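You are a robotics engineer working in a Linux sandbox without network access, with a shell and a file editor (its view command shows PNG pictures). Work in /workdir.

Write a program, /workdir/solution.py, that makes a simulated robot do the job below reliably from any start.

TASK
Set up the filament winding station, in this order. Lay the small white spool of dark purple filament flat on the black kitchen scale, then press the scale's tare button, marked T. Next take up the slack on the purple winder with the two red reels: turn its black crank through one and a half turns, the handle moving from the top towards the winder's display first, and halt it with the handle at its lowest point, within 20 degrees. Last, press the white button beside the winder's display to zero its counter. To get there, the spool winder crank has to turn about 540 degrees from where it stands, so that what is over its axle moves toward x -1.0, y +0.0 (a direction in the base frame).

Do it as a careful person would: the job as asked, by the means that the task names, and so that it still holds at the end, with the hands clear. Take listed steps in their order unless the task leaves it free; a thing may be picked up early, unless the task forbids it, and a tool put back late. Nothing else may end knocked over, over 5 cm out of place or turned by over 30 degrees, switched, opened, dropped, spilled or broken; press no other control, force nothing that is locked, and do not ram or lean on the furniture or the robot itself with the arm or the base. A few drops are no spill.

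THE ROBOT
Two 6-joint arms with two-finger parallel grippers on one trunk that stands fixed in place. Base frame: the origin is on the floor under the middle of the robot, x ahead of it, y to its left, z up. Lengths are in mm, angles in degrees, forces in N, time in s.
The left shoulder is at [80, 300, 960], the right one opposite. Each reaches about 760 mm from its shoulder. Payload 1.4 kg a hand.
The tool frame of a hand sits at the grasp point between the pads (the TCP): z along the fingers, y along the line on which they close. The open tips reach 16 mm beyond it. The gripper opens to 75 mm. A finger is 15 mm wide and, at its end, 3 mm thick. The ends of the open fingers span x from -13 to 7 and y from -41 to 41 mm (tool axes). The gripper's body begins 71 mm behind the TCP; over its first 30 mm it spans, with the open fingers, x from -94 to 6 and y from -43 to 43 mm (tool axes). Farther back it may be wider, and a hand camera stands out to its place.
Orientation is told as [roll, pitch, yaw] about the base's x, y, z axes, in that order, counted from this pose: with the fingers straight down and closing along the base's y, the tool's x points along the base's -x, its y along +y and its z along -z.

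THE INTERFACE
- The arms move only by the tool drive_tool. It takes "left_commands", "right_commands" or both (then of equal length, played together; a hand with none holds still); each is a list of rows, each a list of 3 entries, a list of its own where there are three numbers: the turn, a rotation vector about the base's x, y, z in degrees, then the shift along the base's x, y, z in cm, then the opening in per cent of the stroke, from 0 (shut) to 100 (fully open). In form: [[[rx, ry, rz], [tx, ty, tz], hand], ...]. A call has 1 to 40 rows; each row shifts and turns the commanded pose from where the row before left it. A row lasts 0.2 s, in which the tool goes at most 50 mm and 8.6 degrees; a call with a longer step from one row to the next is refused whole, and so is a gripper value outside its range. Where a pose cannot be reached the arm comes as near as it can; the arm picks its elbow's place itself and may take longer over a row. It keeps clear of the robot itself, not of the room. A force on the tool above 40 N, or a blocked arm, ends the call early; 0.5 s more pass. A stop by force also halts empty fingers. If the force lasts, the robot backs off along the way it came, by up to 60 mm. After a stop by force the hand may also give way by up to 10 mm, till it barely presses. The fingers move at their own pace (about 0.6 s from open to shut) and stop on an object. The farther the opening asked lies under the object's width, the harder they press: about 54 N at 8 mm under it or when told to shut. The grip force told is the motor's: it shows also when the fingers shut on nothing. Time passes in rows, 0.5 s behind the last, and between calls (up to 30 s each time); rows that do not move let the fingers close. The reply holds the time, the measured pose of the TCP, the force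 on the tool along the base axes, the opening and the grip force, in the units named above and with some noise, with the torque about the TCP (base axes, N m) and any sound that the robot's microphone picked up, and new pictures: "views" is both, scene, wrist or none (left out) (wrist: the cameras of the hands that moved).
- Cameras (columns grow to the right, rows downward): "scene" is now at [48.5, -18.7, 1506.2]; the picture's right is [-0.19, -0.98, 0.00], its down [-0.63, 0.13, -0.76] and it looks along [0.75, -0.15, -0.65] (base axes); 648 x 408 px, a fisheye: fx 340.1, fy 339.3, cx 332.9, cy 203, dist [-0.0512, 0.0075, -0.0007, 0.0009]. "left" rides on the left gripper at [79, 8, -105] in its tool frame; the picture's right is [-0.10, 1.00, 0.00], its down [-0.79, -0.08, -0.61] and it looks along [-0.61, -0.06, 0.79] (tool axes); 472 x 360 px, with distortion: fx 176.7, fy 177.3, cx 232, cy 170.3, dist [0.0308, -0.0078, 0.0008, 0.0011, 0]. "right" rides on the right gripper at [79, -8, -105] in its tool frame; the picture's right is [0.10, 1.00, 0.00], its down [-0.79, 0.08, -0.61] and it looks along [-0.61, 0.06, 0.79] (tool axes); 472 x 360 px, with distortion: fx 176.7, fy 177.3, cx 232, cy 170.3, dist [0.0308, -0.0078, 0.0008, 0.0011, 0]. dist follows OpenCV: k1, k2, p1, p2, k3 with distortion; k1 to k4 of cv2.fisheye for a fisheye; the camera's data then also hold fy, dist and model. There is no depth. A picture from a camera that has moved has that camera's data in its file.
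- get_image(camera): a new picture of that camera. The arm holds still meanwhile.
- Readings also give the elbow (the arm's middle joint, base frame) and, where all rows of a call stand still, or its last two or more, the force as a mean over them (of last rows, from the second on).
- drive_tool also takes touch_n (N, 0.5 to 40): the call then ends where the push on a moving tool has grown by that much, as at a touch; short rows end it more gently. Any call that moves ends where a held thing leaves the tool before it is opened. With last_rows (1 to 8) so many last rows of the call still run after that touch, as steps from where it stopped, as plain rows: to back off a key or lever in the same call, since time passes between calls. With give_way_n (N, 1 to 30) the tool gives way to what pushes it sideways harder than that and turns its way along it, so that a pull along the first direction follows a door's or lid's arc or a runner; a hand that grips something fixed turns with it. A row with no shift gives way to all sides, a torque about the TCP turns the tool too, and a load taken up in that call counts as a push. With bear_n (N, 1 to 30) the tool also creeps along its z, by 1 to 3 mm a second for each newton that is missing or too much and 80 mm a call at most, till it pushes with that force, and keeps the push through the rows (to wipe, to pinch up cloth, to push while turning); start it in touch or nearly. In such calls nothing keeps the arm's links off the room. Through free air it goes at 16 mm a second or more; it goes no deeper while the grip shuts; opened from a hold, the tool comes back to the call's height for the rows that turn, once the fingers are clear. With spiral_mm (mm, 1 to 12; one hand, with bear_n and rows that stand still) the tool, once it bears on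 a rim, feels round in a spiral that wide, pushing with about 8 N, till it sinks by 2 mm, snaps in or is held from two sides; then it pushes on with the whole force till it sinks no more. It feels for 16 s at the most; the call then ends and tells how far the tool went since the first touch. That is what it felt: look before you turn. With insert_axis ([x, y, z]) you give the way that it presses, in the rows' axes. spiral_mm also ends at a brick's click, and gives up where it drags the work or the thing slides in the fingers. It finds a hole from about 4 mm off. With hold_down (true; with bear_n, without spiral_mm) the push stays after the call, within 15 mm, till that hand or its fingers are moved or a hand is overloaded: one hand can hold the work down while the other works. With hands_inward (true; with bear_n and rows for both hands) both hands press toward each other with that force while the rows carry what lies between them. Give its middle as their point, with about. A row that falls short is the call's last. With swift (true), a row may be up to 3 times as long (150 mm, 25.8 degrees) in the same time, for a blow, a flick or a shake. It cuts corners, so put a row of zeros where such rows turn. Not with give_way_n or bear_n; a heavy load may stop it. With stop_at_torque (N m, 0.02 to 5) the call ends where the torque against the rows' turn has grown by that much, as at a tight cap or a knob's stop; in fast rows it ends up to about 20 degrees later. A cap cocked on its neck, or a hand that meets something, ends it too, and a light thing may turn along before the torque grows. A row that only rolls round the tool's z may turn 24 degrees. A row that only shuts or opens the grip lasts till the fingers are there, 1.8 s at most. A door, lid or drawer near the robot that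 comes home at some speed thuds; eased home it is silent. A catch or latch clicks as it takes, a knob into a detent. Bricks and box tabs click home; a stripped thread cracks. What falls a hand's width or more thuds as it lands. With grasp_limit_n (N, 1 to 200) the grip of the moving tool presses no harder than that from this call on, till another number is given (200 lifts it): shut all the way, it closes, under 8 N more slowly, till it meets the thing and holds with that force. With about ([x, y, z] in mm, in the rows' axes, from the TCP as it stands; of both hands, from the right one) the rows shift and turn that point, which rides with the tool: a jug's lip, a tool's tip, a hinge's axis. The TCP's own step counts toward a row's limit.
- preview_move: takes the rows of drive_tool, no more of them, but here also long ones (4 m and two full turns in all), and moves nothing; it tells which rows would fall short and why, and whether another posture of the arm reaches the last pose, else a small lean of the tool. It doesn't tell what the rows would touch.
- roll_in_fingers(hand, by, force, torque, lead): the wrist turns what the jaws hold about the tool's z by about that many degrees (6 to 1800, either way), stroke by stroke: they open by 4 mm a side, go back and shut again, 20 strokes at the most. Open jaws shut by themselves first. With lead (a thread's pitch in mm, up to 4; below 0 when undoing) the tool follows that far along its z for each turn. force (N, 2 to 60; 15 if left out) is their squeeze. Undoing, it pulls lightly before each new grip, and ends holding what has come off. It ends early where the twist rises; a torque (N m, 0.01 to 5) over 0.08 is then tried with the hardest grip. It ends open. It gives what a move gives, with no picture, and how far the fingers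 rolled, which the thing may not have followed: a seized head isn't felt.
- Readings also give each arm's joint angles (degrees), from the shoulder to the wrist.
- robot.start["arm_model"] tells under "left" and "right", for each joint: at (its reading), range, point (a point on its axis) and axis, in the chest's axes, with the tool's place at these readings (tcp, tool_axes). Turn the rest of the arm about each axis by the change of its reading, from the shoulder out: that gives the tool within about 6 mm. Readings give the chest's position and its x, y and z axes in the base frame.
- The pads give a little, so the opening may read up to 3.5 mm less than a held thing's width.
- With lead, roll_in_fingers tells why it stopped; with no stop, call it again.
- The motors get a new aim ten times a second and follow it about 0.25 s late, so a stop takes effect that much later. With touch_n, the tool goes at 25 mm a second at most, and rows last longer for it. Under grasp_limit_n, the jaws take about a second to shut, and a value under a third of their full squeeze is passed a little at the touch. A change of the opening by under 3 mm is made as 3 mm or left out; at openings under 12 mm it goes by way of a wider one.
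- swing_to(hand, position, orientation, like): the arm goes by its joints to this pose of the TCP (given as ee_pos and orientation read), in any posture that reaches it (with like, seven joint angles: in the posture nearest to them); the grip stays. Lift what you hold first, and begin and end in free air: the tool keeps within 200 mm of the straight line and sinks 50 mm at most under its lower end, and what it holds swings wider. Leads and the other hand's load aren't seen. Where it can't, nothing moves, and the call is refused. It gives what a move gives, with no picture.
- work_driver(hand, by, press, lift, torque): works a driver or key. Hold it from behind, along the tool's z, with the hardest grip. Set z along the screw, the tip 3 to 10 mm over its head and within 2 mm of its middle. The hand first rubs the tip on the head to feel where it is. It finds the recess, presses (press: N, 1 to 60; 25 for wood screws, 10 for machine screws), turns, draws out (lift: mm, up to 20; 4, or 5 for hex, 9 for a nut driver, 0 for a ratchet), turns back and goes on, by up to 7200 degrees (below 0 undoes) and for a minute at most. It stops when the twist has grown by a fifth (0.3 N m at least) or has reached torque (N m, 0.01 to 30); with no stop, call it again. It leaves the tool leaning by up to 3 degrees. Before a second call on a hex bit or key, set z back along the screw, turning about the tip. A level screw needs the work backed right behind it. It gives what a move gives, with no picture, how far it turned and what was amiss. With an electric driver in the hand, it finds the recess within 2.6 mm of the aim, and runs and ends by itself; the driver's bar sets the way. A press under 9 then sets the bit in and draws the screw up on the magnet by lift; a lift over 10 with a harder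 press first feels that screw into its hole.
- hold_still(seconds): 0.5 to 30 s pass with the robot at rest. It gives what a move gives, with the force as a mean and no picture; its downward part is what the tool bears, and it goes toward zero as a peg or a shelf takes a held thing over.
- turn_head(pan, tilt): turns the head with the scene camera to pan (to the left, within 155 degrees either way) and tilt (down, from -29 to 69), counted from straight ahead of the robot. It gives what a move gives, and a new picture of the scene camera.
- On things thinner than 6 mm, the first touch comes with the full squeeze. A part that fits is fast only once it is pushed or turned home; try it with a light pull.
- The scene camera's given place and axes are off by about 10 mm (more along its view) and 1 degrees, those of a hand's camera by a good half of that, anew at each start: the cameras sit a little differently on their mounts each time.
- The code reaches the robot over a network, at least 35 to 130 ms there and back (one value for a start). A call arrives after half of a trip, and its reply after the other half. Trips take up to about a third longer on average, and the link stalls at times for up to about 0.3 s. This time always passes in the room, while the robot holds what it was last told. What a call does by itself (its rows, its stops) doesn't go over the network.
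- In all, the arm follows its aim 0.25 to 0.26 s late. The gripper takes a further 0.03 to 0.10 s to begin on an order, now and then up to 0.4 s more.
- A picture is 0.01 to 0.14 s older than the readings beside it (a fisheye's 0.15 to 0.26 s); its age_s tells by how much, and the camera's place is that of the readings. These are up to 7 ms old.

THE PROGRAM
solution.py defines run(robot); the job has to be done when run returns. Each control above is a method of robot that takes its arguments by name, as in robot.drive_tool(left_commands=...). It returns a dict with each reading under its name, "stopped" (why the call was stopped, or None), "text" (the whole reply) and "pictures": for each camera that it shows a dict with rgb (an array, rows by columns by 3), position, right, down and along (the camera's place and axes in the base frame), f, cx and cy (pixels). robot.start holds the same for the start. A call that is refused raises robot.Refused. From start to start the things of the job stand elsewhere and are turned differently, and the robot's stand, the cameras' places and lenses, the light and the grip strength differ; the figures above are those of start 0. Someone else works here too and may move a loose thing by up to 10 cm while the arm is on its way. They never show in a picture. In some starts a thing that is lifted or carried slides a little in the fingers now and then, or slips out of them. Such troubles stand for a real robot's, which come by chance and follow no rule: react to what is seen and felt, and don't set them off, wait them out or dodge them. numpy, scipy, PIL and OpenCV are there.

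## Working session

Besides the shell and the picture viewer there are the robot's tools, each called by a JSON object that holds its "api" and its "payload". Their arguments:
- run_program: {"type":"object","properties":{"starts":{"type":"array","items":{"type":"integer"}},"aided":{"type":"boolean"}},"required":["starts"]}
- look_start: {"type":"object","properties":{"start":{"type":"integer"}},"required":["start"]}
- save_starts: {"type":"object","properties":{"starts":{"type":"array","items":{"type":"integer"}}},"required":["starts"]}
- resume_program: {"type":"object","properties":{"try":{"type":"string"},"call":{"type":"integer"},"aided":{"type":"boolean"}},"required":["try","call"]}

Start 0 reads:
clock: 0.0
left_ee_pos: [396.7, 303.1, 885.6]
left_orientation: [0.5, 0.1, 0.0]
left_wrist_force: [-0.6, -0.6, -0.4]
left_ft_torque: [0.03, 0.04, -0.03]
left_finger_gap: 75.0
left_grasp_force: 0.1
left_joint angles: [-0.2, 26.7, 0.0, 93.2, 60.1, 90.5, -0.3]
left_elbow: [199.0, 300.8, 1196.1]
right_ee_pos: [397.1, -299.6, 884.5]
right_orientation: [-0.3, -0.1, 0.5]
right_wrist_force: [0.5, -1.0, 0.3]
right_ft_torque: [-0.02, 0.02, -0.01]
right_finger_gap: 75.0
right_grasp_force: 0.0
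right_joint angles: [0.2, 26.7, 0.0, 93.4, 59.8, 90.3, -0.3]
right_elbow: [199.0, -298.8, 1196.1]
chest position: [-0.1, 0.0, 960.0]
chest axes: [[1.0, 0.0, 0.0], [0.0, 1.0, 0.0], [0.0, 0.0, 1.0]]
head pan, tilt: [-11.2, 40.2]
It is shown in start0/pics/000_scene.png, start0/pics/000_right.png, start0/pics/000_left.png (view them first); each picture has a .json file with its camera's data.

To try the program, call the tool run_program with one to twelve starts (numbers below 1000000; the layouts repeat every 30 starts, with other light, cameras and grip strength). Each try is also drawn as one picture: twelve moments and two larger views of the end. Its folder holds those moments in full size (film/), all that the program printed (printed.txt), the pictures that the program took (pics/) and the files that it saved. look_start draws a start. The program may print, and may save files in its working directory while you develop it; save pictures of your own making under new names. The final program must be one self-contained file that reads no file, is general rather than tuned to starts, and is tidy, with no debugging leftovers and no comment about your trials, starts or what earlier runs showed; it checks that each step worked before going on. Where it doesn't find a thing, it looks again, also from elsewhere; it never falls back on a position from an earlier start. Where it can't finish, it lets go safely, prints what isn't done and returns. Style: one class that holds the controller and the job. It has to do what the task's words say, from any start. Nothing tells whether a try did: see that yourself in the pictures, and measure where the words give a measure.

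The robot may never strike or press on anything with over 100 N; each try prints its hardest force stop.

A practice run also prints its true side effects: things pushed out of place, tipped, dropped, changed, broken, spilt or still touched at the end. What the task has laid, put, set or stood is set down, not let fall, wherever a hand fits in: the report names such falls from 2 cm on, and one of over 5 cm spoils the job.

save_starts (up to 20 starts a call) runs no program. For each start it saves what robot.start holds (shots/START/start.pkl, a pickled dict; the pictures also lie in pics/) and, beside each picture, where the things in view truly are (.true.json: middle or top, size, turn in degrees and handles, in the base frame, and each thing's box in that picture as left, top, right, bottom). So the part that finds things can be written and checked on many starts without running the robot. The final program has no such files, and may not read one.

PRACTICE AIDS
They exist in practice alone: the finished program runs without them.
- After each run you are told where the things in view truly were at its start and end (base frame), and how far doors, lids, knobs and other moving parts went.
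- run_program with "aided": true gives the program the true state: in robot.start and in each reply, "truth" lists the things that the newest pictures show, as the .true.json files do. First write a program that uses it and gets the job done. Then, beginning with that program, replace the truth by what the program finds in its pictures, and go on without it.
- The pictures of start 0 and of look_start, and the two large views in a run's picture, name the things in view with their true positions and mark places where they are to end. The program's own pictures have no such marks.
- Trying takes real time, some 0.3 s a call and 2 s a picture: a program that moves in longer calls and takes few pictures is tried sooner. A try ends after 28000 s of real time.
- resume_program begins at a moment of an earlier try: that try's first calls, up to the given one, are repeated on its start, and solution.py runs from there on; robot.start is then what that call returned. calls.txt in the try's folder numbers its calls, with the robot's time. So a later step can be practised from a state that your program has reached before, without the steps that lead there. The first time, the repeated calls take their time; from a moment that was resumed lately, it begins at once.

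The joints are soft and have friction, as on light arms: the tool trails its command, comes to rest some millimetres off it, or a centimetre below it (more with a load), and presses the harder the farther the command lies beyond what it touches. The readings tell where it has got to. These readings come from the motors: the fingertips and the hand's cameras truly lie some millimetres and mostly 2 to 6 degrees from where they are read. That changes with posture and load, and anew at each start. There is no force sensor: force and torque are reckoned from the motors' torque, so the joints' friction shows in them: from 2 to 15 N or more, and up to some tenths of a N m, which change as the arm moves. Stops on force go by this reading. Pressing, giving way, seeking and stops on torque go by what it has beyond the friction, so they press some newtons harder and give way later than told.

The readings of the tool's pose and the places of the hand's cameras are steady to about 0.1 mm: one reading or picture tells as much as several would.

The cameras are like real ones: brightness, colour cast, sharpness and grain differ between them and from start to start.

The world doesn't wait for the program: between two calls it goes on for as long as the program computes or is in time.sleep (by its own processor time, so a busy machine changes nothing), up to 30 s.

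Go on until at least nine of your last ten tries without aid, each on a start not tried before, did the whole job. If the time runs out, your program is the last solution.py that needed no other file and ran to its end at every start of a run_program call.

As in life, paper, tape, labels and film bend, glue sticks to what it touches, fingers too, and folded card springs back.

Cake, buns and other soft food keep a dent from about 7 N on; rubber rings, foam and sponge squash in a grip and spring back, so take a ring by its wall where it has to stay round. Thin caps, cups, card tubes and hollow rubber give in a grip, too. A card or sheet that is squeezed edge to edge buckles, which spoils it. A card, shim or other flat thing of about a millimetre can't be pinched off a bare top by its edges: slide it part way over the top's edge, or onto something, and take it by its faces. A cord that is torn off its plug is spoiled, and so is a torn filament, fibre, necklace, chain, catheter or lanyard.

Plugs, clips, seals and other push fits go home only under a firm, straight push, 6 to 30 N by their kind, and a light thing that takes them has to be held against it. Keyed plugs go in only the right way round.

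```bash
cd /workdir; ls -laR . | head -50; cat start0/pics/*.json; nproc; free -g; python3 -c "import cv2, scipy, numpy; print(cv2.__version__, scipy.__version__, numpy.__version__)"; python3 --version
```

```text
.:
total 16
drwxr-xr-x  4 agent agent 4096 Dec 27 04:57 .
drwxr-xr-x 22 root  root  4096 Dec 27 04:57 ..
drwxr-xr-x  2 agent agent 4096 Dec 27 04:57 pics
drwxr-xr-x  3 agent agent 4096 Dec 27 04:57 start0

./pics:
total 8
drwxr-xr-x 2 agent agent 4096 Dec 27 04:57 .
drwxr-xr-x 4 agent agent 4096 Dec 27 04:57 ..

./start0:
total 12
drwxr-xr-x 3 agent agent 4096 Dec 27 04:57 .
drwxr-xr-x 4 agent agent 4096 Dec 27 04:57 ..
drwxr-xr-x 2 agent agent 4096 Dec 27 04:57 pics

./start0/pics:
total 900
drwxr-xr-x 2 agent agent   4096 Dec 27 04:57 .
drwxr-xr-x 3 agent agent   4096 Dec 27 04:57 ..
-rw-r--r-- 1 agent agent    273 Jan  1  1970 000_left.json
-rw-r--r-- 1 agent agent 244943 Jan  1  1970 000_left.png
-rw-r--r-- 1 agent agent    275 Jan  1  1970 000_right.json
-rw-r--r-- 1 agent agent 201107 Jan  1  1970 000_right.png
-rw-r--r-- 1 agent agent    272 Jan  1  1970 000_scene.json
-rw-r--r-- 1 agent agent 449620 Jan  1  1970 000_scene.png
{"position": [317.5, 309.8, 990.7], "right": [0.0985, 0.9951, 0.0078], "down": [0.7879, -0.0828, 0.6102], "along": [0.6078, -0.054, -0.7922], "f": 176.7, "cx": 232.0, "cy": 170.3, "fy": 177.3, "dist": [0.0308, -0.0078, 0.0008, 0.0011, 0], "model": "radial", "age_s": 0.034}{"position": [316.7, -307.6, 988.8], "right": [-0.1052, 0.9944, -0.0053], "down": [0.7858, 0.0864, 0.6124], "along": [0.6095, 0.0603, -0.7905], "f": 176.7, "cx": 232.0, "cy": 170.3, "fy": 177.3, "dist": [0.0308, -0.0078, 0.0008, 0.0011, 0], "model": "radial", "age_s": 0.041}{"position": [48.5, -18.7, 1506.2], "right": [-0.1941, -0.981, 0.0], "down": [-0.6333, 0.1253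, -0.7637], "along": [0.7492, -0.1482, -0.6456], "f": 340.1, "cx": 332.9, "cy": 203.0, "fy": 339.3, "dist": [-0.0512, 0.0075, -0.0007, 0.0009], "model": "fisheye", "age_s": 0.221}2
               total        used        free      shared  buff/cache   available
Mem:               3           0           3           0           0           3
Swap:              0           0           0
4.12.0 1.16.1 2.3.5
Python 3.13.15
```

View /workdir/start0/pics/000_scene.png

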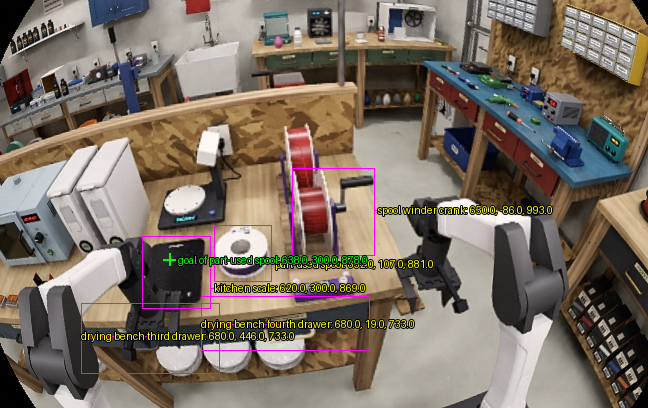

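View /workdir/start0/pics/000_right.png

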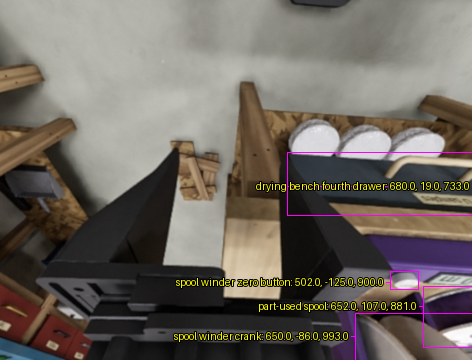

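View /workdir/start0/pics/000_left.png

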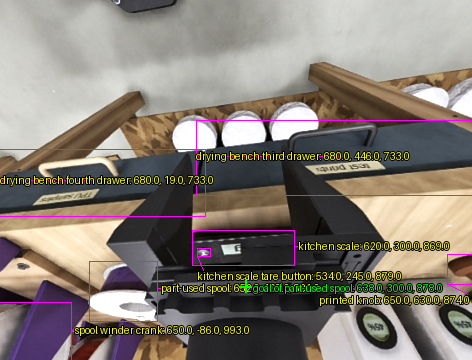

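{"api": "save_starts", "payload": {"starts": [0,1,2,3,4,5,6,7,8,9,10,11,12,13,14,15,16,17,18,19]}}

```text
shots/0: start.pkl, pics/000_scene.true.json, pics/000_right.true.json, pics/000_left.true.json
shots/1: start.pkl, pics/000_scene.true.json, pics/000_right.true.json, pics/000_left.true.json
shots/2: start.pkl, pics/000_scene.true.json, pics/000_right.true.json, pics/000_left.true.json
shots/3: start.pkl, pics/000_scene.true.json, pics/000_right.true.json, pics/000_left.true.json
shots/4: start.pkl, pics/000_scene.true.json, pics/000_right.true.json, pics/000_left.true.json
shots/5: start.pkl, pics/000_scene.true.json, pics/000_right.true.json, pics/000_left.true.json
shots/6: start.pkl, pics/000_scene.true.json, pics/000_right.true.json, pics/000_left.true.json
shots/7: start.pkl, pics/000_scene.true.json, pics/000_right.true.json, pics/000_left.true.json
shots/8: start.pkl, pics/000_scene.true.json, pics/000_right.true.json, pics/000_left.true.json
shots/9: start.pkl, pics/000_scene.true.json, pics/000_right.true.json, pics/000_left.true.json
shots/10: start.pkl, pics/000_scene.true.json, pics/000_right.true.json, pics/000_left.true.json
shots/11: start.pkl, pics/000_scene.true.json, pics/000_right.true.json, pics/000_left.true.json
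shots/12: start.pkl, pics/000_scene.true.json, pics/000_right.true.json, pics/000_left.true.json
shots/13: start.pkl, pics/000_scene.true.json, pics/000_right.true.json, pics/000_left.true.json
shots/14: start.pkl, pics/000_scene.true.json, pics/000_right.true.json, pics/000_left.true.json
shots/15: start.pkl, pics/000_scene.true.json, pics/000_right.true.json, pics/000_left.true.json
shots/16: start.pkl, pics/000_scene.true.json, pics/000_right.true.json, pics/000_left.true.json
shots/17: start.pkl, pics/000_scene.true.json, pics/000_right.true.json, pics/000_left.true.json
shots/18: start.pkl, pics/000_scene.true.json, pics/000_right.true.json, pics/000_left.true.json
shots/19: start.pkl, pics/000_scene.true.json, pics/000_right.true.json, pics/000_left.true.json
```

{"api": "look_start", "payload": {"start": 1}}

```text
clock: 0.0
left_ee_pos: [396.2, 297.4, 885.4]
left_orientation: [-0.4, 0.1, -0.5]
left_wrist_force: [-1.2, -0.1, -0.8]
left_ft_torque: [-0.01, -0.01, 0.02]
left_finger_gap: 75.1
left_grasp_force: 0.0
left_joint angles: [0.3, 26.7, 0.0, 93.2, 60.2, 89.6, -0.3]
left_elbow: [199.0, 299.1, 1196.1]
right_ee_pos: [398.1, -301.5, 884.5]
right_orientation: [-0.4, -0.2, 0.3]
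right_wrist_force: [0.9, 0.2, 0.0]
right_ft_torque: [-0.01, -0.01, 0.04]
right_finger_gap: 75.1
right_grasp_force: 0.0
right_joint angles: [0.0, 26.8, 0.0, 93.2, 59.7, 90.4, -0.3]
right_elbow: [199.0, -300.0, 1196.1]
chest position: [0.1, -0.2, 960.0]
chest axes: [[1.0, 0.0, 0.0], [0.0, 1.0, 0.0], [0.0, 0.0, 1.0]]
head pan, tilt: [-18.2, 41.7]
pictures: runs/002_start1/pics/000_scene.png, runs/002_start1/pics/000_right.png, runs/002_start1/pics/000_left.png
```

{"api": "save_starts", "payload": {"starts": [20,21,22,23,24,25,26,27,28,29,30,31,32,33,34,35,36,37,38,39]}}

```text
shots/20: start.pkl, pics/000_scene.true.json, pics/000_right.true.json, pics/000_left.true.json
shots/21: start.pkl, pics/000_scene.true.json, pics/000_right.true.json, pics/000_left.true.json
shots/22: start.pkl, pics/000_scene.true.json, pics/000_right.true.json, pics/000_left.true.json
shots/23: start.pkl, pics/000_scene.true.json, pics/000_right.true.json, pics/000_left.true.json
shots/24: start.pkl, pics/000_scene.true.json, pics/000_right.true.json, pics/000_left.true.json
shots/25: start.pkl, pics/000_scene.true.json, pics/000_right.true.json, pics/000_left.true.json
shots/26: start.pkl, pics/000_scene.true.json, pics/000_right.true.json, pics/000_left.true.json
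shots/27: start.pkl, pics/000_scene.true.json, pics/000_right.true.json, pics/000_left.true.json
shots/28: start.pkl, pics/000_scene.true.json, pics/000_right.true.json, pics/000_left.true.json
shots/29: start.pkl, pics/000_scene.true.json, pics/000_right.true.json, pics/000_left.true.json
shots/30: start.pkl, pics/000_scene.true.json, pics/000_right.true.json, pics/000_left.true.json
shots/31: start.pkl, pics/000_scene.true.json, pics/000_right.true.json, pics/000_left.true.json
shots/32: start.pkl, pics/000_scene.true.json, pics/000_right.true.json, pics/000_left.true.json
shots/33: start.pkl, pics/000_scene.true.json, pics/000_right.true.json, pics/000_left.true.json
shots/34: start.pkl, pics/000_scene.true.json, pics/000_right.true.json, pics/000_left.true.json
shots/35: start.pkl, pics/000_scene.true.json, pics/000_right.true.json, pics/000_left.true.json
shots/36: start.pkl, pics/000_scene.true.json, pics/000_right.true.json, pics/000_left.true.json
shots/37: start.pkl, pics/000_scene.true.json, pics/000_right.true.json, pics/000_left.true.json
shots/38: start.pkl, pics/000_scene.true.json, pics/000_right.true.json, pics/000_left.true.json
shots/39: start.pkl, pics/000_scene.true.json, pics/000_right.true.json, pics/000_left.true.json
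```

```bash
cd /workdir; ls -R shots/0; cat shots/0/pics/*.true.json; python3 -c "
import pickle
d=pickle.load(open('shots/0/start.pkl','rb'))
for k,v in d.items():
    if k=='pictures':
        for c,p in v.items(): print(c,{a:(b if a!='rgb' else b.shape) for a,b in p.items()})
    else: print(k,repr(v))
"
```

```text
shots/0:
pics
start.pkl

shots/0/pics:
000_left.json
000_left.png
000_left.true.json
000_right.json
000_right.png
000_right.true.json
000_scene.json
000_scene.png
000_scene.true.json
{"time_s": 0.0, "things": [{"name": "part-used spool", "centre": [652.0, 107.0, 881.0], "size": [140.0, 140.0, 42.0], "yaw": 89.0, "tilt": 0, "foot_top_z": [860.0, 902.0], "box": [89, 261, 157, 321]}, {"name": "kitchen scale pan", "top": [638.0, 300.0, 878.0], "size": [146.0, 140.0], "yaw": -90.0}, {"name": "kitchen scale tare button", "centre": [534.0, 245.0, 879.0], "handles": [[534.0, 245.0, 881.0]], "moves": "slides", "axis": [0.0, 0.0, -1.0], "now": -0.0, "shut_open": [0.0, 2.0], "box": [197, 248, 210, 256]}, {"name": "spool winder crank", "centre": [650.0, -86.0, 993.0], "handles": [[650.0, -195.0, 1060.0]], "moves": "turns", "axis": [0.0, -1.0, 0.0], "pivot": [650.0, -150.0, 990.0], "now": 0.0, "shut_open": [0.0, 360.0], "box": [-20, 302, 71, 363]}, {"name": "spool winder zero button", "centre": [502.0, -125.0, 900.0], "handles": [[502.0, -125.0, 904.0]], "moves": "slides", "axis": [0.0, 0.0, -1.0], "now": -0.0, "shut_open": [0.0, 3.0]}, {"name": "kitchen scale", "centre": [620.0, 300.0, 869.0], "size": [170.0, 220.0, 18.0], "yaw": -90.0, "tilt": 0, "foot_top_z": [860.0, 878.0], "box": [192, 230, 294, 265]}, {"name": "drying bench third drawer", "centre": [680.0, 446.0, 733.0], "handles": [[458.0, 446.0, 745.0]], "moves": "slides", "axis": [-1.0, 0.0, 0.0], "now": 0.0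, "shut_open": [0.0, 330.0], "box": [196, 120, 487, 195]}, {"name": "printed knob", "centre": [650.0, 630.0, 874.0], "size": [44.0, 42.0, 28.0], "yaw": 0.0, "tilt": 0, "foot_top_z": [860.0, 888.0], "box": [447, 254, 487, 284]}, {"name": "drying bench fourth drawer", "centre": [680.0, 19.0, 733.0], "handles": [[458.0, 19.0, 745.0]], "moves": "slides", "axis": [-1.0, 0.0, 0.0], "now": 0.0, "shut_open": [0.0, 330.0], "box": [-20, 149, 205, 216]}]}{"time_s": 0.0, "things": [{"name": "part-used spool", "centre": [652.0, 107.0, 881.0], "size": [140.0, 140.0, 42.0], "yaw": 89.0, "tilt": 0, "foot_top_z": [860.0, 902.0], "box": [423, 286, 487, 347]}, {"name": "kitchen scale pan", "top": [638.0, 300.0, 878.0], "size": [146.0, 140.0], "yaw": -90.0}, {"name": "kitchen scale tare button", "centre": [534.0, 245.0, 879.0], "handles": [[534.0, 245.0, 881.0]], "moves": "slides", "axis": [0.0, 0.0, -1.0], "now": -0.0, "shut_open": [0.0, 2.0]}, {"name": "spool winder crank", "centre": [650.0, -86.0, 993.0], "handles": [[650.0, -195.0, 1060.0]], "moves": "turns", "axis": [0.0, -1.0, 0.0], "pivot": [650.0, -150.0, 990.0], "now": 0.0, "shut_open": [0.0, 360.0], "box": [355, 313, 478, 363]}, {"name": "spool winder zero button", "centre": [502.0, -125.0, 900.0], "handles": [[502.0, -125.0, 904.0]], "moves": "slides", "axis": [0.0, 0.0, -1.0], "now": -0.0, "shut_open": [0.0, 3.0], "box": [390, 271, 418, 289]}, {"name": "kitchen scale", "centre": [620.0, 300.0, 869.0], "size": [170.0, 220.0, 18.0], "yaw": -90.0, "tilt": 0, "foot_top_z": [860.0, 878.0]}, {"name": "drying bench third drawer", "centre": [680.0, 446.0, 733.0], "handles": [[458.0, 446.0, 745.0]], "moves": "slides", "axis": [-1.0, 0.0, 0.0], "now": 0.0, "shut_open": [0.0, 330.0]}, {"name": "printed knob", "centre": [650.0, 630.0, 874.0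], "size": [44.0, 42.0, 28.0], "yaw": 0.0, "tilt": 0, "foot_top_z": [860.0, 888.0]}, {"name": "drying bench fourth drawer", "centre": [680.0, 19.0, 733.0], "handles": [[458.0, 19.0, 745.0]], "moves": "slides", "axis": [-1.0, 0.0, 0.0], "now": 0.0, "shut_open": [0.0, 330.0], "box": [287, 152, 487, 215]}]}{"time_s": 0.0, "things": [{"name": "part-used spool", "centre": [652.0, 107.0, 881.0], "size": [140.0, 140.0, 42.0], "yaw": 89.0, "tilt": 0, "foot_top_z": [860.0, 902.0], "box": [214, 225, 271, 281]}, {"name": "kitchen scale pan", "top": [638.0, 300.0, 878.0], "size": [146.0, 140.0], "yaw": -90.0}, {"name": "kitchen scale tare button", "centre": [534.0, 245.0, 879.0], "handles": [[534.0, 245.0, 881.0]], "moves": "slides", "axis": [0.0, 0.0, -1.0], "now": -0.0, "shut_open": [0.0, 2.0]}, {"name": "spool winder crank", "centre": [650.0, -86.0, 993.0], "handles": [[650.0, -195.0, 1060.0]], "moves": "turns", "axis": [0.0, -1.0, 0.0], "pivot": [650.0, -150.0, 990.0], "now": 0.0, "shut_open": [0.0, 360.0], "box": [292, 168, 374, 255]}, {"name": "spool winder zero button", "centre": [502.0, -125.0, 900.0], "handles": [[502.0, -125.0, 904.0]], "moves": "slides", "axis": [0.0, 0.0, -1.0], "now": -0.0, "shut_open": [0.0, 3.0]}, {"name": "kitchen scale", "centre": [620.0, 300.0, 869.0], "size": [170.0, 220.0, 18.0], "yaw": -90.0, "tilt": 0, "foot_top_z": [860.0, 878.0], "box": [142, 236, 210, 308]}, {"name": "drying bench third drawer", "centre": [680.0, 446.0, 733.0], "handles": [[458.0, 446.0, 745.0]], "moves": "slides", "axis": [-1.0, 0.0, 0.0], "now": 0.0, "shut_open": [0.0, 330.0], "box": [81, 303, 219, 373]}, {"name": "printed knob", "centre": [650.0, 630.0, 874.0], "size": [44.0, 42.0, 28.0], "yaw": 0.0, "tilt": 0, "foot_top_z": [860.0, 888.0]}, {"name": "drying bench fourth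 drawer", "centre": [680.0, 19.0, 733.0], "handles": [[458.0, 19.0, 745.0]], "moves": "slides", "axis": [-1.0, 0.0, 0.0], "now": 0.0, "shut_open": [0.0, 330.0], "box": [201, 296, 369, 350]}]}stopped None
text 'clock: 0.0\nleft_ee_pos: [396.7, 303.1, 885.6]\nleft_orientation: [0.5, 0.1, 0.0]\nleft_wrist_force: [-0.6, -0.6, -0.4]\nleft_ft_torque: [0.03, 0.04, -0.03]\nleft_finger_gap: 75.0\nleft_grasp_force: 0.1\nleft_joint angles: [-0.2, 26.7, 0.0, 93.2, 60.1, 90.5, -0.3]\nleft_elbow: [199.0, 300.8, 1196.1]\nright_ee_pos: [397.1, -299.6, 884.5]\nright_orientation: [-0.3, -0.1, 0.5]\nright_wrist_force: [0.5, -1.0, 0.3]\nright_ft_torque: [-0.02, 0.02, -0.01]\nright_finger_gap: 75.0\nright_grasp_force: 0.0\nright_joint angles: [0.2, 26.7, 0.0, 93.4, 59.8, 90.3, -0.3]\nright_elbow: [199.0, -298.8, 1196.1]\nchest position: [-0.1, 0.0, 960.0]\nchest axes: [[1.0, 0.0, 0.0], [0.0, 1.0, 0.0], [0.0, 0.0, 1.0]]\nhead pan, tilt: [-11.2, 40.2]'
clock 0.0
left_ee_pos [396.7, 303.1, 885.6]
left_orientation [0.5, 0.1, 0.0]
left_wrist_force [-0.6, -0.6, -0.4]
left_ft_torque [0.03, 0.04, -0.03]
left_finger_gap 75.0
left_grasp_force 0.1
left_joint angles [-0.2, 26.7, 0.0, 93.2, 60.1, 90.5, -0.3]
left_elbow [199.0, 300.8, 1196.1]
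right_ee_pos [397.1, -299.6, 884.5]
right_orientation [-0.3, -0.1, 0.5]
right_wrist_force [0.5, -1.0, 0.3]
right_ft_torque [-0.02, 0.02, -0.01]
right_finger_gap 75.0
right_grasp_force 0.0
right_joint angles [0.2, 26.7, 0.0, 93.4, 59.8, 90.3, -0.3]
right_elbow [199.0, -298.8, 1196.1]
chest position [-0.1, 0.0, 960.0]
chest axes [[1.0, 0.0, 0.0], [0.0, 1.0, 0.0], [0.0, 0.0, 1.0]]
head pan, tilt [-11.2, 40.2]
scene {'position': array([  48.5,  -18.7, 1506.2]), 'right': array([-0.1941, -0.981 ,  0.    ]), 'down': array([-0.6333,  0.1253, -0.7637]), 'along': array([ 0.7492, -0.1482, -0.6456]), 'f': 340.1, 'cx': 332.9, 'cy': 203.0, 'fy': 339.3, 'dist': array([-0.0512,  0.0075, -0.0007,  0.0009]), 'model': 'fisheye', 'age_s': 0.221, 'rgb': (408, 648, 3)}
right {'position': array([ 316.7, -307.6,  988.8]), 'right': array([-0.1052,  0.9944, -0.0053]), 'down': array([0.7858, 0.0864, 0.6124]), 'along': array([ 0.6095,  0.0603, -0.7905]), 'f': 176.7, 'cx': 232.0, 'cy': 170.3, 'fy': 177.3, 'dist': array([ 0.0308, -0.0078,  0.0008,  0.0011,  0.    ]), 'model': 'radial', 'age_s': 0.041, 'rgb': (360, 472, 3)}
left {'position': array([317.5, 309.8, 990.7]), 'right': array([0.0985, 0.9951, 0.0078]), 'down': array([ 0.7879, -0.0828,  0.6102]), 'along': array([ 0.6078, -0.054 , -0.7922]), 'f': 176.7, 'cx': 232.0, 'cy': 170.3, 'fy': 177.3, 'dist': array([ 0.0308, -0.0078,  0.0008,  0.0011,  0.    ]), 'model': 'radial', 'age_s': 0.034, 'rgb': (360, 472, 3)}
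arm_model {'left': {'at': [-0.24, 26.74, 0.0, 93.18, 60.15, 90.46, -0.26], 'range': [[-148.0, 173.0], [-88.0, 118.0], [0.0, 0.0], [2.0, 175.0], [-88.0, 88.0], [2.0, 178.0], [-118.0, 118.0]], 'point': [[60.0, 300.0, -40.9], [80.0, 300.1, 0.0], [80.0, 300.1, 0.0], [198.8, 300.6, 235.8], [441.0, 301.6, 165.6], [480.5, 301.8, 91.5], [440.9, 301.9, 56.3]], 'axis': [[0.0, 0.0, -1.0], [-0.0043, 1.0, 0.0], [0.0, 0.0, 0.0], [-0.0043, 1.0, 0.0], [-0.0043, 1.0, 0.0], [1.0, 0.0043, -0.0012], [0.0012, -0.008, 1.0]], 'slides': [False, False, False, False, False, False, False], 'tcp': [396.8, 303.0, -74.7], 'tool_axes': [[-1.0, 0.0002, 0.0012], [0.0002, 1.0, 0.0081], [-0.0012, 0.008, -1.0]]}, 'right': {'at': [0.22, 26.71, 0.0, 93.4, 59.81, 90.32, -0.27], 'range': [[-148.0, 173.0], [-88.0, 118.0], [0.0, 0.0], [2.0, 175.0], [-88.0, 88.0], [2.0, 178.0], [-118.0, 118.0]], 'point': [[60.0, -300.0, -40.9], [80.0, -299.9, 0.0], [80.0, -299.9, 0.0], [198.7, -299.4, 235.8], [440.7, -298.5, 164.8], [480.3, -298.4, 90.9], [440.9, -298.7, 55.5]], 'axis': [[0.0, 0.0, 1.0], [-0.0039, 1.0, 0.0], [0.0, 0.0, 0.0], [-0.0039, 1.0, 0.0], [-0.0039, 1.0, 0.0], [-1.0, -0.0039, -0.0015], [0.0015, -0.0055, -1.0]], 'slides': [False, False, False, False, False, False, False], 'tcp': [397.1, -299.8, -75.5], 'tool_axes': [[-1.0, -0.0087, -0.0014], [-0.0087, 0.9999, -0.0055], [0.0015, -0.0055, -1.0]]}}
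```

```bash
cd /workdir; mkdir -p dev v; cat > dev/summ.py <<'E'
import json,pickle,glob,numpy as np
for s in range(40):
    T={}
    for c in ['scene','left','right']:
        for t in json.load(open(f'shots/{s}/pics/000_{c}.true.json'))['things']: T[t['name']]=t
    d=pickle.load(open(f'shots/{s}/start.pkl','rb'))
    def g(n,k): return T[n].get(k) if n in T else None
    print(s,'spool',g('part-used spool','centre'),g('part-used spool','size'),g('part-used spool','tilt'),'pan',g('kitchen scale pan','top'),g('kitchen scale pan','yaw'),'T',g('kitchen scale tare button','handles'),'piv',g('spool winder crank','pivot'),g('spool winder crank','axis'),g('spool winder crank','handles'),'Z',g('spool winder zero button','handles'),d['head pan, tilt'], d['left_ee_pos'],d['right_ee_pos'])
    print('    ',[n for n in T if 'spool' not in n and 'scale' not in n])
E
python3 dev/summ.py
```

```text
0 spool [652.0, 107.0, 881.0] [140.0, 140.0, 42.0] 0 pan [638.0, 300.0, 878.0] -90.0 T [[534.0, 245.0, 881.0]] piv [650.0, -150.0, 990.0] [0.0, -1.0, 0.0] [[650.0, -195.0, 1060.0]] Z [[502.0, -125.0, 904.0]] [-11.2, 40.2] [396.7, 303.1, 885.6] [397.1, -299.6, 884.5]
     ['drying bench third drawer', 'printed knob', 'drying bench fourth drawer']
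1 spool [677.0, -9.0, 881.0] [140.0, 140.0, 42.0] 0 pan [638.0, 200.0, 878.0] -90.0 T None piv [650.0, -250.0, 990.0] [0.0, -1.0, 0.0] [[650.0, -295.0, 1060.0]] Z [[502.0, -225.0, 904.0]] [-18.2, 41.7] [396.2, 297.4, 885.4] [398.1, -301.5, 884.5]
     ['model turret', 'drying bench third drawer', 'printed knob', 'drying bench fourth drawer', 'load bracket', 'right spare dry box']
2 spool [548.0, 28.0, 881.0] [140.0, 140.0, 42.0] 0 pan [638.0, 250.0, 878.0] -90.0 T None piv [650.0, -200.0, 990.0] [0.0, -1.0, 0.0] [[650.0, -245.0, 1060.0]] Z [[502.0, -175.0, 904.0]] [-8.1, 28.4] [396.4, 300.0, 884.7] [394.1, -302.9, 884.6]
     ['model turret', 'drying bench third drawer', 'printed knob', 'drying bench fourth drawer', 'turntable scanner start button']
3 spool [562.0, 67.0, 881.0] [140.0, 140.0, 42.0] 0 pan [638.0, 300.0, 878.0] -90.0 T [[534.0, 245.0, 881.0]] piv [650.0, -150.0, 990.0] [0.0, -1.0, 0.0] [[650.0, -195.0, 1060.0]] Z [[502.0, -125.0, 904.0]] [-6.4, 56.7] [396.8, 302.1, 885.0] [396.5, -299.8, 884.5]
     ['drying bench third drawer', 'model turret', 'printed knob', 'drying bench fourth drawer']
4 spool [624.0, 91.0, 881.0] [140.0, 140.0, 42.0] 0 pan [688.0, 300.0, 878.0] -90.0 T None piv [700.0, -150.0, 990.0] [0.0, -1.0, 0.0] [[700.0, -195.0, 1060.0]] Z [[552.0, -125.0, 904.0]] [-14.5, 32.2] [397.9, 303.1, 885.5] [397.6, -299.8, 884.7]
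     ['model turret', 'drying bench third drawer', 'printed knob']
5 spool [584.0, 64.0, 881.0] [140.0, 140.0, 42.0] 0 pan [638.0, 250.0, 878.0] -90.0 T None piv [650.0, -200.0, 990.0] [0.0, -1.0, 0.0] [[650.0, -245.0, 1060.0]] Z [[502.0, -175.0, 904.0]] [17.2, 36.2] [393.7, 300.5, 888.7] [397.8, -301.5, 884.1]
     ['model turret', 'drying bench third drawer', 'printed knob', 'drying bench fourth drawer', 'turntable scanner start button']
6 spool [658.0, 16.0, 881.0] [140.0, 140.0, 42.0] 0 pan [638.0, 250.0, 878.0] -90.0 T None piv [650.0, -200.0, 990.0] [0.0, -1.0, 0.0] [[650.0, -245.0, 1060.0]] Z None [-19.5, 40.3] [393.3, 299.8, 888.2] [397.3, -297.2, 884.4]
     ['model turret', 'drying bench third drawer', 'printed knob', 'drying bench fourth drawer', 'load bracket', 'turntable scanner start button']
7 spool [533.0, 72.0, 881.0] [140.0, 140.0, 42.0] 0 pan [638.0, 250.0, 878.0] -90.0 T None piv [650.0, -200.0, 990.0] [0.0, -1.0, 0.0] [[650.0, -245.0, 1060.0]] Z None [6.4, 54.4] [398.9, 301.2, 884.9] [397.0, -299.9, 884.3]
     ['model turret', 'drying bench third drawer', 'printed knob', 'drying bench fourth drawer', 'turntable scanner start button', 'right spare dry box']
8 spool [656.0, 50.0, 881.0] [140.0, 140.0, 42.0] 0 pan [638.0, 250.0, 878.0] -90.0 T None piv [650.0, -200.0, 990.0] [0.0, -1.0, 0.0] [[650.0, -245.0, 1060.0]] Z None [-15.8, 45.6] [398.0, 300.0, 885.2] [393.9, -297.6, 884.4]
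     ['model turret', 'drying bench third drawer', 'printed knob', 'drying bench fourth drawer', 'turntable scanner start button', 'right spare dry box']
9 spool [617.0, 33.0, 881.0] [140.0, 140.0, 42.0] 0 pan [638.0, 250.0, 878.0] -90.0 T None piv [650.0, -200.0, 990.0] [0.0, -1.0, 0.0] [[650.0, -245.0, 1060.0]] Z [[502.0, -175.0, 904.0]] [1.0, 30.0] [396.6, 297.9, 884.8] [396.7, -301.5, 884.2]
     ['model turret', 'drying bench third drawer', 'printed knob', 'drying bench fourth drawer', 'load bracket', 'turntable scanner start button']
10 spool [549.0, 100.0, 881.0] [140.0, 140.0, 42.0] 0 pan [638.0, 300.0, 878.0] -90.0 T [[534.0, 245.0, 881.0]] piv [650.0, -150.0, 990.0] [0.0, -1.0, 0.0] [[650.0, -195.0, 1060.0]] Z [[502.0, -125.0, 904.0]] [11.9, 31.5] [397.8, 300.9, 885.2] [397.3, -302.8, 884.1]
     ['drying bench third drawer', 'printed knob', 'drying bench fourth drawer']
11 spool [647.0, 53.0, 881.0] [140.0, 140.0, 42.0] 0 pan [638.0, 250.0, 878.0] -90.0 T None piv [650.0, -200.0, 990.0] [0.0, -1.0, 0.0] [[650.0, -245.0, 1060.0]] Z [[502.0, -175.0, 904.0]] [2.5, 56.6] [393.2, 303.1, 889.0] [397.7, -302.1, 884.4]
     ['model turret', 'drying bench third drawer', 'printed knob', 'drying bench fourth drawer', 'turntable scanner start button']
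12 spool [670.0, 49.0, 881.0] [140.0, 140.0, 42.0] 0 pan [638.0, 250.0, 878.0] -90.0 T None piv [650.0, -200.0, 990.0] [0.0, -1.0, 0.0] [[650.0, -245.0, 1060.0]] Z None [-20.5, 37.3] [393.0, 299.7, 890.7] [396.1, -297.2, 884.3]
     ['model turret', 'drying bench third drawer', 'printed knob', 'drying bench fourth drawer', 'turntable scanner start button']
13 spool [620.0, 19.0, 881.0] [140.0, 140.0, 42.0] 0 pan [638.0, 250.0, 878.0] -90.0 T None piv [650.0, -200.0, 990.0] [0.0, -1.0, 0.0] [[650.0, -245.0, 1060.0]] Z [[502.0, -175.0, 904.0]] [13.0, 33.9] [397.9, 298.9, 884.7] [397.7, -303.1, 884.4]
     ['model turret', 'drying bench third drawer', 'printed knob', 'drying bench fourth drawer', 'turntable scanner start button']
14 spool [590.0, 43.0, 881.0] [140.0, 140.0, 42.0] 0 pan [638.0, 250.0, 878.0] -90.0 T None piv [650.0, -200.0, 990.0] [0.0, -1.0, 0.0] [[650.0, -245.0, 1060.0]] Z [[502.0, -175.0, 904.0]] [0.6, 25.0] [393.8, 300.2, 888.3] [397.2, -300.8, 884.2]
     ['model turret', 'drying bench third drawer', 'printed knob', 'drying bench fourth drawer', 'load bracket', 'turntable scanner start button']
15 spool [632.0, 73.0, 881.0] [140.0, 140.0, 42.0] 0 pan [638.0, 250.0, 878.0] -90.0 T None piv [650.0, -200.0, 990.0] [0.0, -1.0, 0.0] [[650.0, -245.0, 1060.0]] Z None [-8.6, 46.9] [398.1, 299.2, 884.8] [396.4, -297.4, 884.1]
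     ['model turret', 'drying bench third drawer', 'printed knob', 'drying bench fourth drawer', 'turntable scanner start button', 'right spare dry box']
16 spool [555.0, 32.0, 881.0] [140.0, 140.0, 42.0] 0 pan [638.0, 250.0, 878.0] -90.0 T None piv [650.0, -200.0, 990.0] [0.0, -1.0, 0.0] [[650.0, -245.0, 1060.0]] Z [[502.0, -175.0, 904.0]] [11.1, 30.0] [397.3, 303.4, 885.6] [397.5, -302.4, 884.5]
     ['model turret', 'drying bench third drawer', 'printed knob', 'drying bench fourth drawer', 'load bracket', 'turntable scanner start button', 'right spare dry box']
17 spool [659.0, 17.0, 881.0] [140.0, 140.0, 42.0] 0 pan [638.0, 250.0, 878.0] -90.0 T None piv [650.0, -200.0, 990.0] [0.0, -1.0, 0.0] [[650.0, -245.0, 1060.0]] Z [[502.0, -175.0, 904.0]] [-0.5, 45.6] [398.9, 301.7, 885.2] [398.0, -299.6, 884.6]
     ['model turret', 'drying bench third drawer', 'printed knob', 'drying bench fourth drawer', 'load bracket', 'turntable scanner start button', 'right spare dry box']
18 spool [673.0, 20.0, 881.0] [140.0, 140.0, 42.0] 0 pan [638.0, 250.0, 878.0] -90.0 T None piv [650.0, -200.0, 990.0] [0.0, -1.0, 0.0] [[650.0, -245.0, 1060.0]] Z [[502.0, -175.0, 904.0]] [-22.8, 40.7] [397.1, 300.6, 885.3] [397.6, -301.4, 884.6]
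     ['model turret', 'drying bench third drawer', 'printed knob', 'drying bench fourth drawer', 'load bracket', 'turntable scanner start button']
19 spool [555.0, 20.0, 881.0] [140.0, 140.0, 42.0] 0 pan [638.0, 250.0, 878.0] -90.0 T [[534.0, 195.0, 881.0]] piv [650.0, -200.0, 990.0] [0.0, -1.0, 0.0] [[650.0, -245.0, 1060.0]] Z [[502.0, -175.0, 904.0]] [-16.8, 26.9] [397.3, 303.2, 884.6] [397.0, -302.3, 884.3]
     ['model turret', 'drying bench third drawer', 'printed knob', 'drying bench fourth drawer', 'load bracket', 'turntable scanner start button', 'right spare dry box']
20 spool [679.0, 35.0, 881.0] [140.0, 140.0, 42.0] 0 pan [638.0, 250.0, 878.0] -90.0 T None piv [650.0, -200.0, 990.0] [0.0, -1.0, 0.0] [[650.0, -245.0, 1060.0]] Z [[502.0, -175.0, 904.0]] [7.3, 65.0] [398.2, 299.5, 884.9] [399.3, -297.9, 884.4]
     ['model turret', 'drying bench third drawer', 'printed knob', 'drying bench fourth drawer', 'turntable scanner start button', 'right spare dry box']
21 spool [555.0, 53.0, 881.0] [140.0, 140.0, 42.0] 0 pan [638.0, 250.0, 878.0] -90.0 T None piv [650.0, -200.0, 990.0] [0.0, -1.0, 0.0] [[650.0, -245.0, 1060.0]] Z [[502.0, -175.0, 904.0]] [14.9, 64.3] [397.9, 298.9, 884.8] [399.3, -302.6, 884.5]
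     ['model turret', 'drying bench third drawer', 'printed knob', 'drying bench fourth drawer', 'turntable scanner start button']
22 spool [658.0, 35.0, 881.0] [140.0, 140.0, 42.0] 0 pan [638.0, 250.0, 878.0] -90.0 T None piv [650.0, -200.0, 990.0] [0.0, -1.0, 0.0] [[650.0, -245.0, 1060.0]] Z [[502.0, -175.0, 904.0]] [13.4, 59.7] [396.6, 300.2, 885.4] [396.8, -297.7, 884.2]
     ['model turret', 'drying bench third drawer', 'printed knob', 'drying bench fourth drawer', 'turntable scanner start button']
23 spool [581.0, 106.0, 881.0] [140.0, 140.0, 42.0] 0 pan [688.0, 300.0, 878.0] -90.0 T None piv [700.0, -150.0, 990.0] [0.0, -1.0, 0.0] [[700.0, -195.0, 1060.0]] Z [[552.0, -125.0, 904.0]] [12.7, 33.0] [398.4, 299.2, 885.7] [398.6, -300.0, 884.6]
     ['model turret', 'drying bench third drawer', 'printed knob']
24 spool [653.0, -6.0, 881.0] [140.0, 140.0, 42.0] 0 pan [638.0, 200.0, 878.0] -90.0 T [[534.0, 145.0, 881.0]] piv [650.0, -250.0, 990.0] [0.0, -1.0, 0.0] [[650.0, -295.0, 1060.0]] Z None [-17.2, 48.3] [397.8, 300.8, 884.7] [397.6, -300.5, 884.1]
     ['model turret', 'drying bench third drawer', 'printed knob', 'dark gel tin', 'drying bench fourth drawer', 'load bracket', 'right spare dry box']
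25 spool [622.0, 81.0, 881.0] [140.0, 140.0, 42.0] 0 pan [688.0, 300.0, 878.0] -90.0 T None piv [700.0, -150.0, 990.0] [0.0, -1.0, 0.0] [[700.0, -195.0, 1060.0]] Z [[552.0, -125.0, 904.0]] [10.7, 42.2] [397.8, 300.7, 885.1] [398.1, -297.4, 884.3]
     ['model turret', 'drying bench third drawer', 'printed knob']
26 spool [609.0, 17.0, 881.0] [140.0, 140.0, 42.0] 0 pan [638.0, 250.0, 878.0] -90.0 T None piv [650.0, -200.0, 990.0] [0.0, -1.0, 0.0] [[650.0, -245.0, 1060.0]] Z [[502.0, -175.0, 904.0]] [10.3, 66.0] [396.9, 302.7, 884.9] [394.1, -302.7, 884.3]
     ['model turret', 'drying bench third drawer', 'printed knob', 'drying bench fourth drawer', 'turntable scanner start button', 'right spare dry box']
27 spool [659.0, -29.0, 881.0] [140.0, 140.0, 42.0] 0 pan [638.0, 200.0, 878.0] -90.0 T None piv [650.0, -250.0, 990.0] [0.0, -1.0, 0.0] [[650.0, -295.0, 1060.0]] Z None [-14.6, 32.6] [396.6, 299.9, 885.3] [398.2, -298.6, 884.4]
     ['model turret', 'drying bench third drawer', 'printed knob', 'dark gel tin', 'drying bench fourth drawer', 'load bracket', 'right spare dry box']
28 spool [658.0, 53.0, 881.0] [140.0, 140.0, 42.0] 0 pan [638.0, 250.0, 878.0] -90.0 T None piv [650.0, -200.0, 990.0] [0.0, -1.0, 0.0] [[650.0, -245.0, 1060.0]] Z [[502.0, -175.0, 904.0]] [11.3, 64.4] [396.8, 302.0, 884.4] [397.6, -301.2, 884.4]
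     ['model turret', 'drying bench third drawer', 'printed knob', 'drying bench fourth drawer', 'load bracket', 'turntable scanner start button']
29 spool [555.0, 53.0, 881.0] [140.0, 140.0, 42.0] 0 pan [638.0, 250.0, 878.0] -90.0 T None piv [650.0, -200.0, 990.0] [0.0, -1.0, 0.0] [[650.0, -245.0, 1060.0]] Z [[502.0, -175.0, 904.0]] [0.3, 28.3] [398.2, 303.3, 885.4] [397.5, -299.9, 884.7]
     ['model turret', 'drying bench third drawer', 'printed knob', 'drying bench fourth drawer', 'load bracket', 'turntable scanner start button', 'right spare dry box']
30 spool [652.0, 107.0, 881.0] [140.0, 140.0, 42.0] 0 pan [638.0, 300.0, 878.0] -90.0 T [[534.0, 245.0, 881.0]] piv [650.0, -150.0, 990.0] [0.0, -1.0, 0.0] [[650.0, -195.0, 1060.0]] Z [[502.0, -125.0, 904.0]] [9.4, 48.1] [396.3, 301.6, 884.8] [397.3, -301.8, 884.3]
     ['drying bench third drawer', 'printed knob', 'drying bench fourth drawer']
31 spool [677.0, -9.0, 881.0] [140.0, 140.0, 42.0] 0 pan [638.0, 200.0, 878.0] -90.0 T None piv [650.0, -250.0, 990.0] [0.0, -1.0, 0.0] [[650.0, -295.0, 1060.0]] Z None [-3.0, 57.6] [395.9, 300.3, 885.0] [398.3, -299.8, 884.5]
     ['model turret', 'drying bench third drawer', 'printed knob', 'drying bench fourth drawer', 'load bracket', 'right spare dry box']
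32 spool [548.0, 28.0, 881.0] [140.0, 140.0, 42.0] 0 pan [638.0, 250.0, 878.0] -90.0 T None piv [650.0, -200.0, 990.0] [0.0, -1.0, 0.0] [[650.0, -245.0, 1060.0]] Z [[502.0, -175.0, 904.0]] [-7.9, 36.5] [396.3, 299.9, 884.7] [393.8, -302.8, 884.5]
     ['model turret', 'drying bench third drawer', 'printed knob', 'drying bench fourth drawer', 'turntable scanner start button']
33 spool [562.0, 67.0, 881.0] [140.0, 140.0, 42.0] 0 pan [638.0, 300.0, 878.0] -90.0 T [[534.0, 245.0, 881.0]] piv [650.0, -150.0, 990.0] [0.0, -1.0, 0.0] [[650.0, -195.0, 1060.0]] Z [[502.0, -125.0, 904.0]] [19.3, 40.1] [396.7, 300.8, 884.3] [396.8, -302.7, 884.1]
     ['drying bench third drawer', 'model turret', 'printed knob', 'drying bench fourth drawer']
34 spool [624.0, 91.0, 881.0] [140.0, 140.0, 42.0] 0 pan [688.0, 300.0, 878.0] -90.0 T None piv [700.0, -150.0, 990.0] [0.0, -1.0, 0.0] [[700.0, -195.0, 1060.0]] Z [[552.0, -125.0, 904.0]] [4.9, 61.5] [397.7, 303.1, 885.7] [397.5, -299.9, 884.9]
     ['model turret', 'drying bench third drawer', 'printed knob']
35 spool [584.0, 64.0, 881.0] [140.0, 140.0, 42.0] 0 pan [638.0, 250.0, 878.0] -90.0 T None piv [650.0, -200.0, 990.0] [0.0, -1.0, 0.0] [[650.0, -245.0, 1060.0]] Z None [-4.2, 36.2] [393.8, 300.6, 888.9] [397.9, -301.5, 884.2]
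     ['model turret', 'drying bench third drawer', 'printed knob', 'drying bench fourth drawer', 'load bracket', 'turntable scanner start button']
36 spool [658.0, 16.0, 881.0] [140.0, 140.0, 42.0] 0 pan [638.0, 250.0, 878.0] -90.0 T None piv [650.0, -200.0, 990.0] [0.0, -1.0, 0.0] [[650.0, -245.0, 1060.0]] Z None [3.5, 59.7] [393.2, 300.5, 887.3] [397.2, -297.5, 884.2]
     ['model turret', 'drying bench third drawer', 'printed knob', 'drying bench fourth drawer', 'load bracket', 'turntable scanner start button']
37 spool [533.0, 72.0, 881.0] [140.0, 140.0, 42.0] 0 pan [638.0, 250.0, 878.0] -90.0 T None piv [650.0, -200.0, 990.0] [0.0, -1.0, 0.0] [[650.0, -245.0, 1060.0]] Z None [-5.5, 49.3] [399.1, 299.4, 885.4] [397.0, -299.5, 884.3]
     ['model turret', 'drying bench third drawer', 'printed knob', 'drying bench fourth drawer', 'turntable scanner start button', 'right spare dry box']
38 spool [656.0, 50.0, 881.0] [140.0, 140.0, 42.0] 0 pan [638.0, 250.0, 878.0] -90.0 T None piv [650.0, -200.0, 990.0] [0.0, -1.0, 0.0] [[650.0, -245.0, 1060.0]] Z [[502.0, -175.0, 904.0]] [2.9, 25.7] [398.0, 303.3, 884.7] [394.2, -302.7, 884.6]
     ['model turret', 'drying bench third drawer', 'printed knob', 'drying bench fourth drawer', 'load bracket', 'turntable scanner start button', 'right spare dry box']
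39 spool [617.0, 33.0, 881.0] [140.0, 140.0, 42.0] 0 pan [638.0, 250.0, 878.0] -90.0 T None piv [650.0, -200.0, 990.0] [0.0, -1.0, 0.0] [[650.0, -245.0, 1060.0]] Z None [-13.6, 40.9] [396.4, 299.1, 884.7] [397.0, -301.3, 884.2]
     ['model turret', 'drying bench third drawer', 'printed knob', 'drying bench fourth drawer', 'turntable scanner start button']
```

```bash
cd /workdir; cat > dev/mont.py <<'E'
import pickle,numpy as np,cv2,sys
def load(s): return pickle.load(open(f'shots/{s}/start.pkl','rb'))
for k in range(5):
    ims=[]
    for s in range(6*k,6*k+6):
        im=load(s)['pictures']['scene']['rgb'][:,:,::-1].copy()
        cv2.putText(im,str(s),(10,30),0,1,(0,255,255),2)
        ims.append(im)
    cv2.imwrite(f'v/m{k}.png',np.vstack([np.hstack(ims[0:2]),np.hstack(ims[2:4]),np.hstack(ims[4:6])]))
im=load(0)['pictures']['scene']['rgb'][:,:,::-1]
cv2.imwrite('v/z0.png',cv2.resize(im[100:330,110:420],None,fx=4,fy=4,interpolation=cv2.INTER_CUBIC))
E
python3 dev/mont.py
```

```text
(no output)
```

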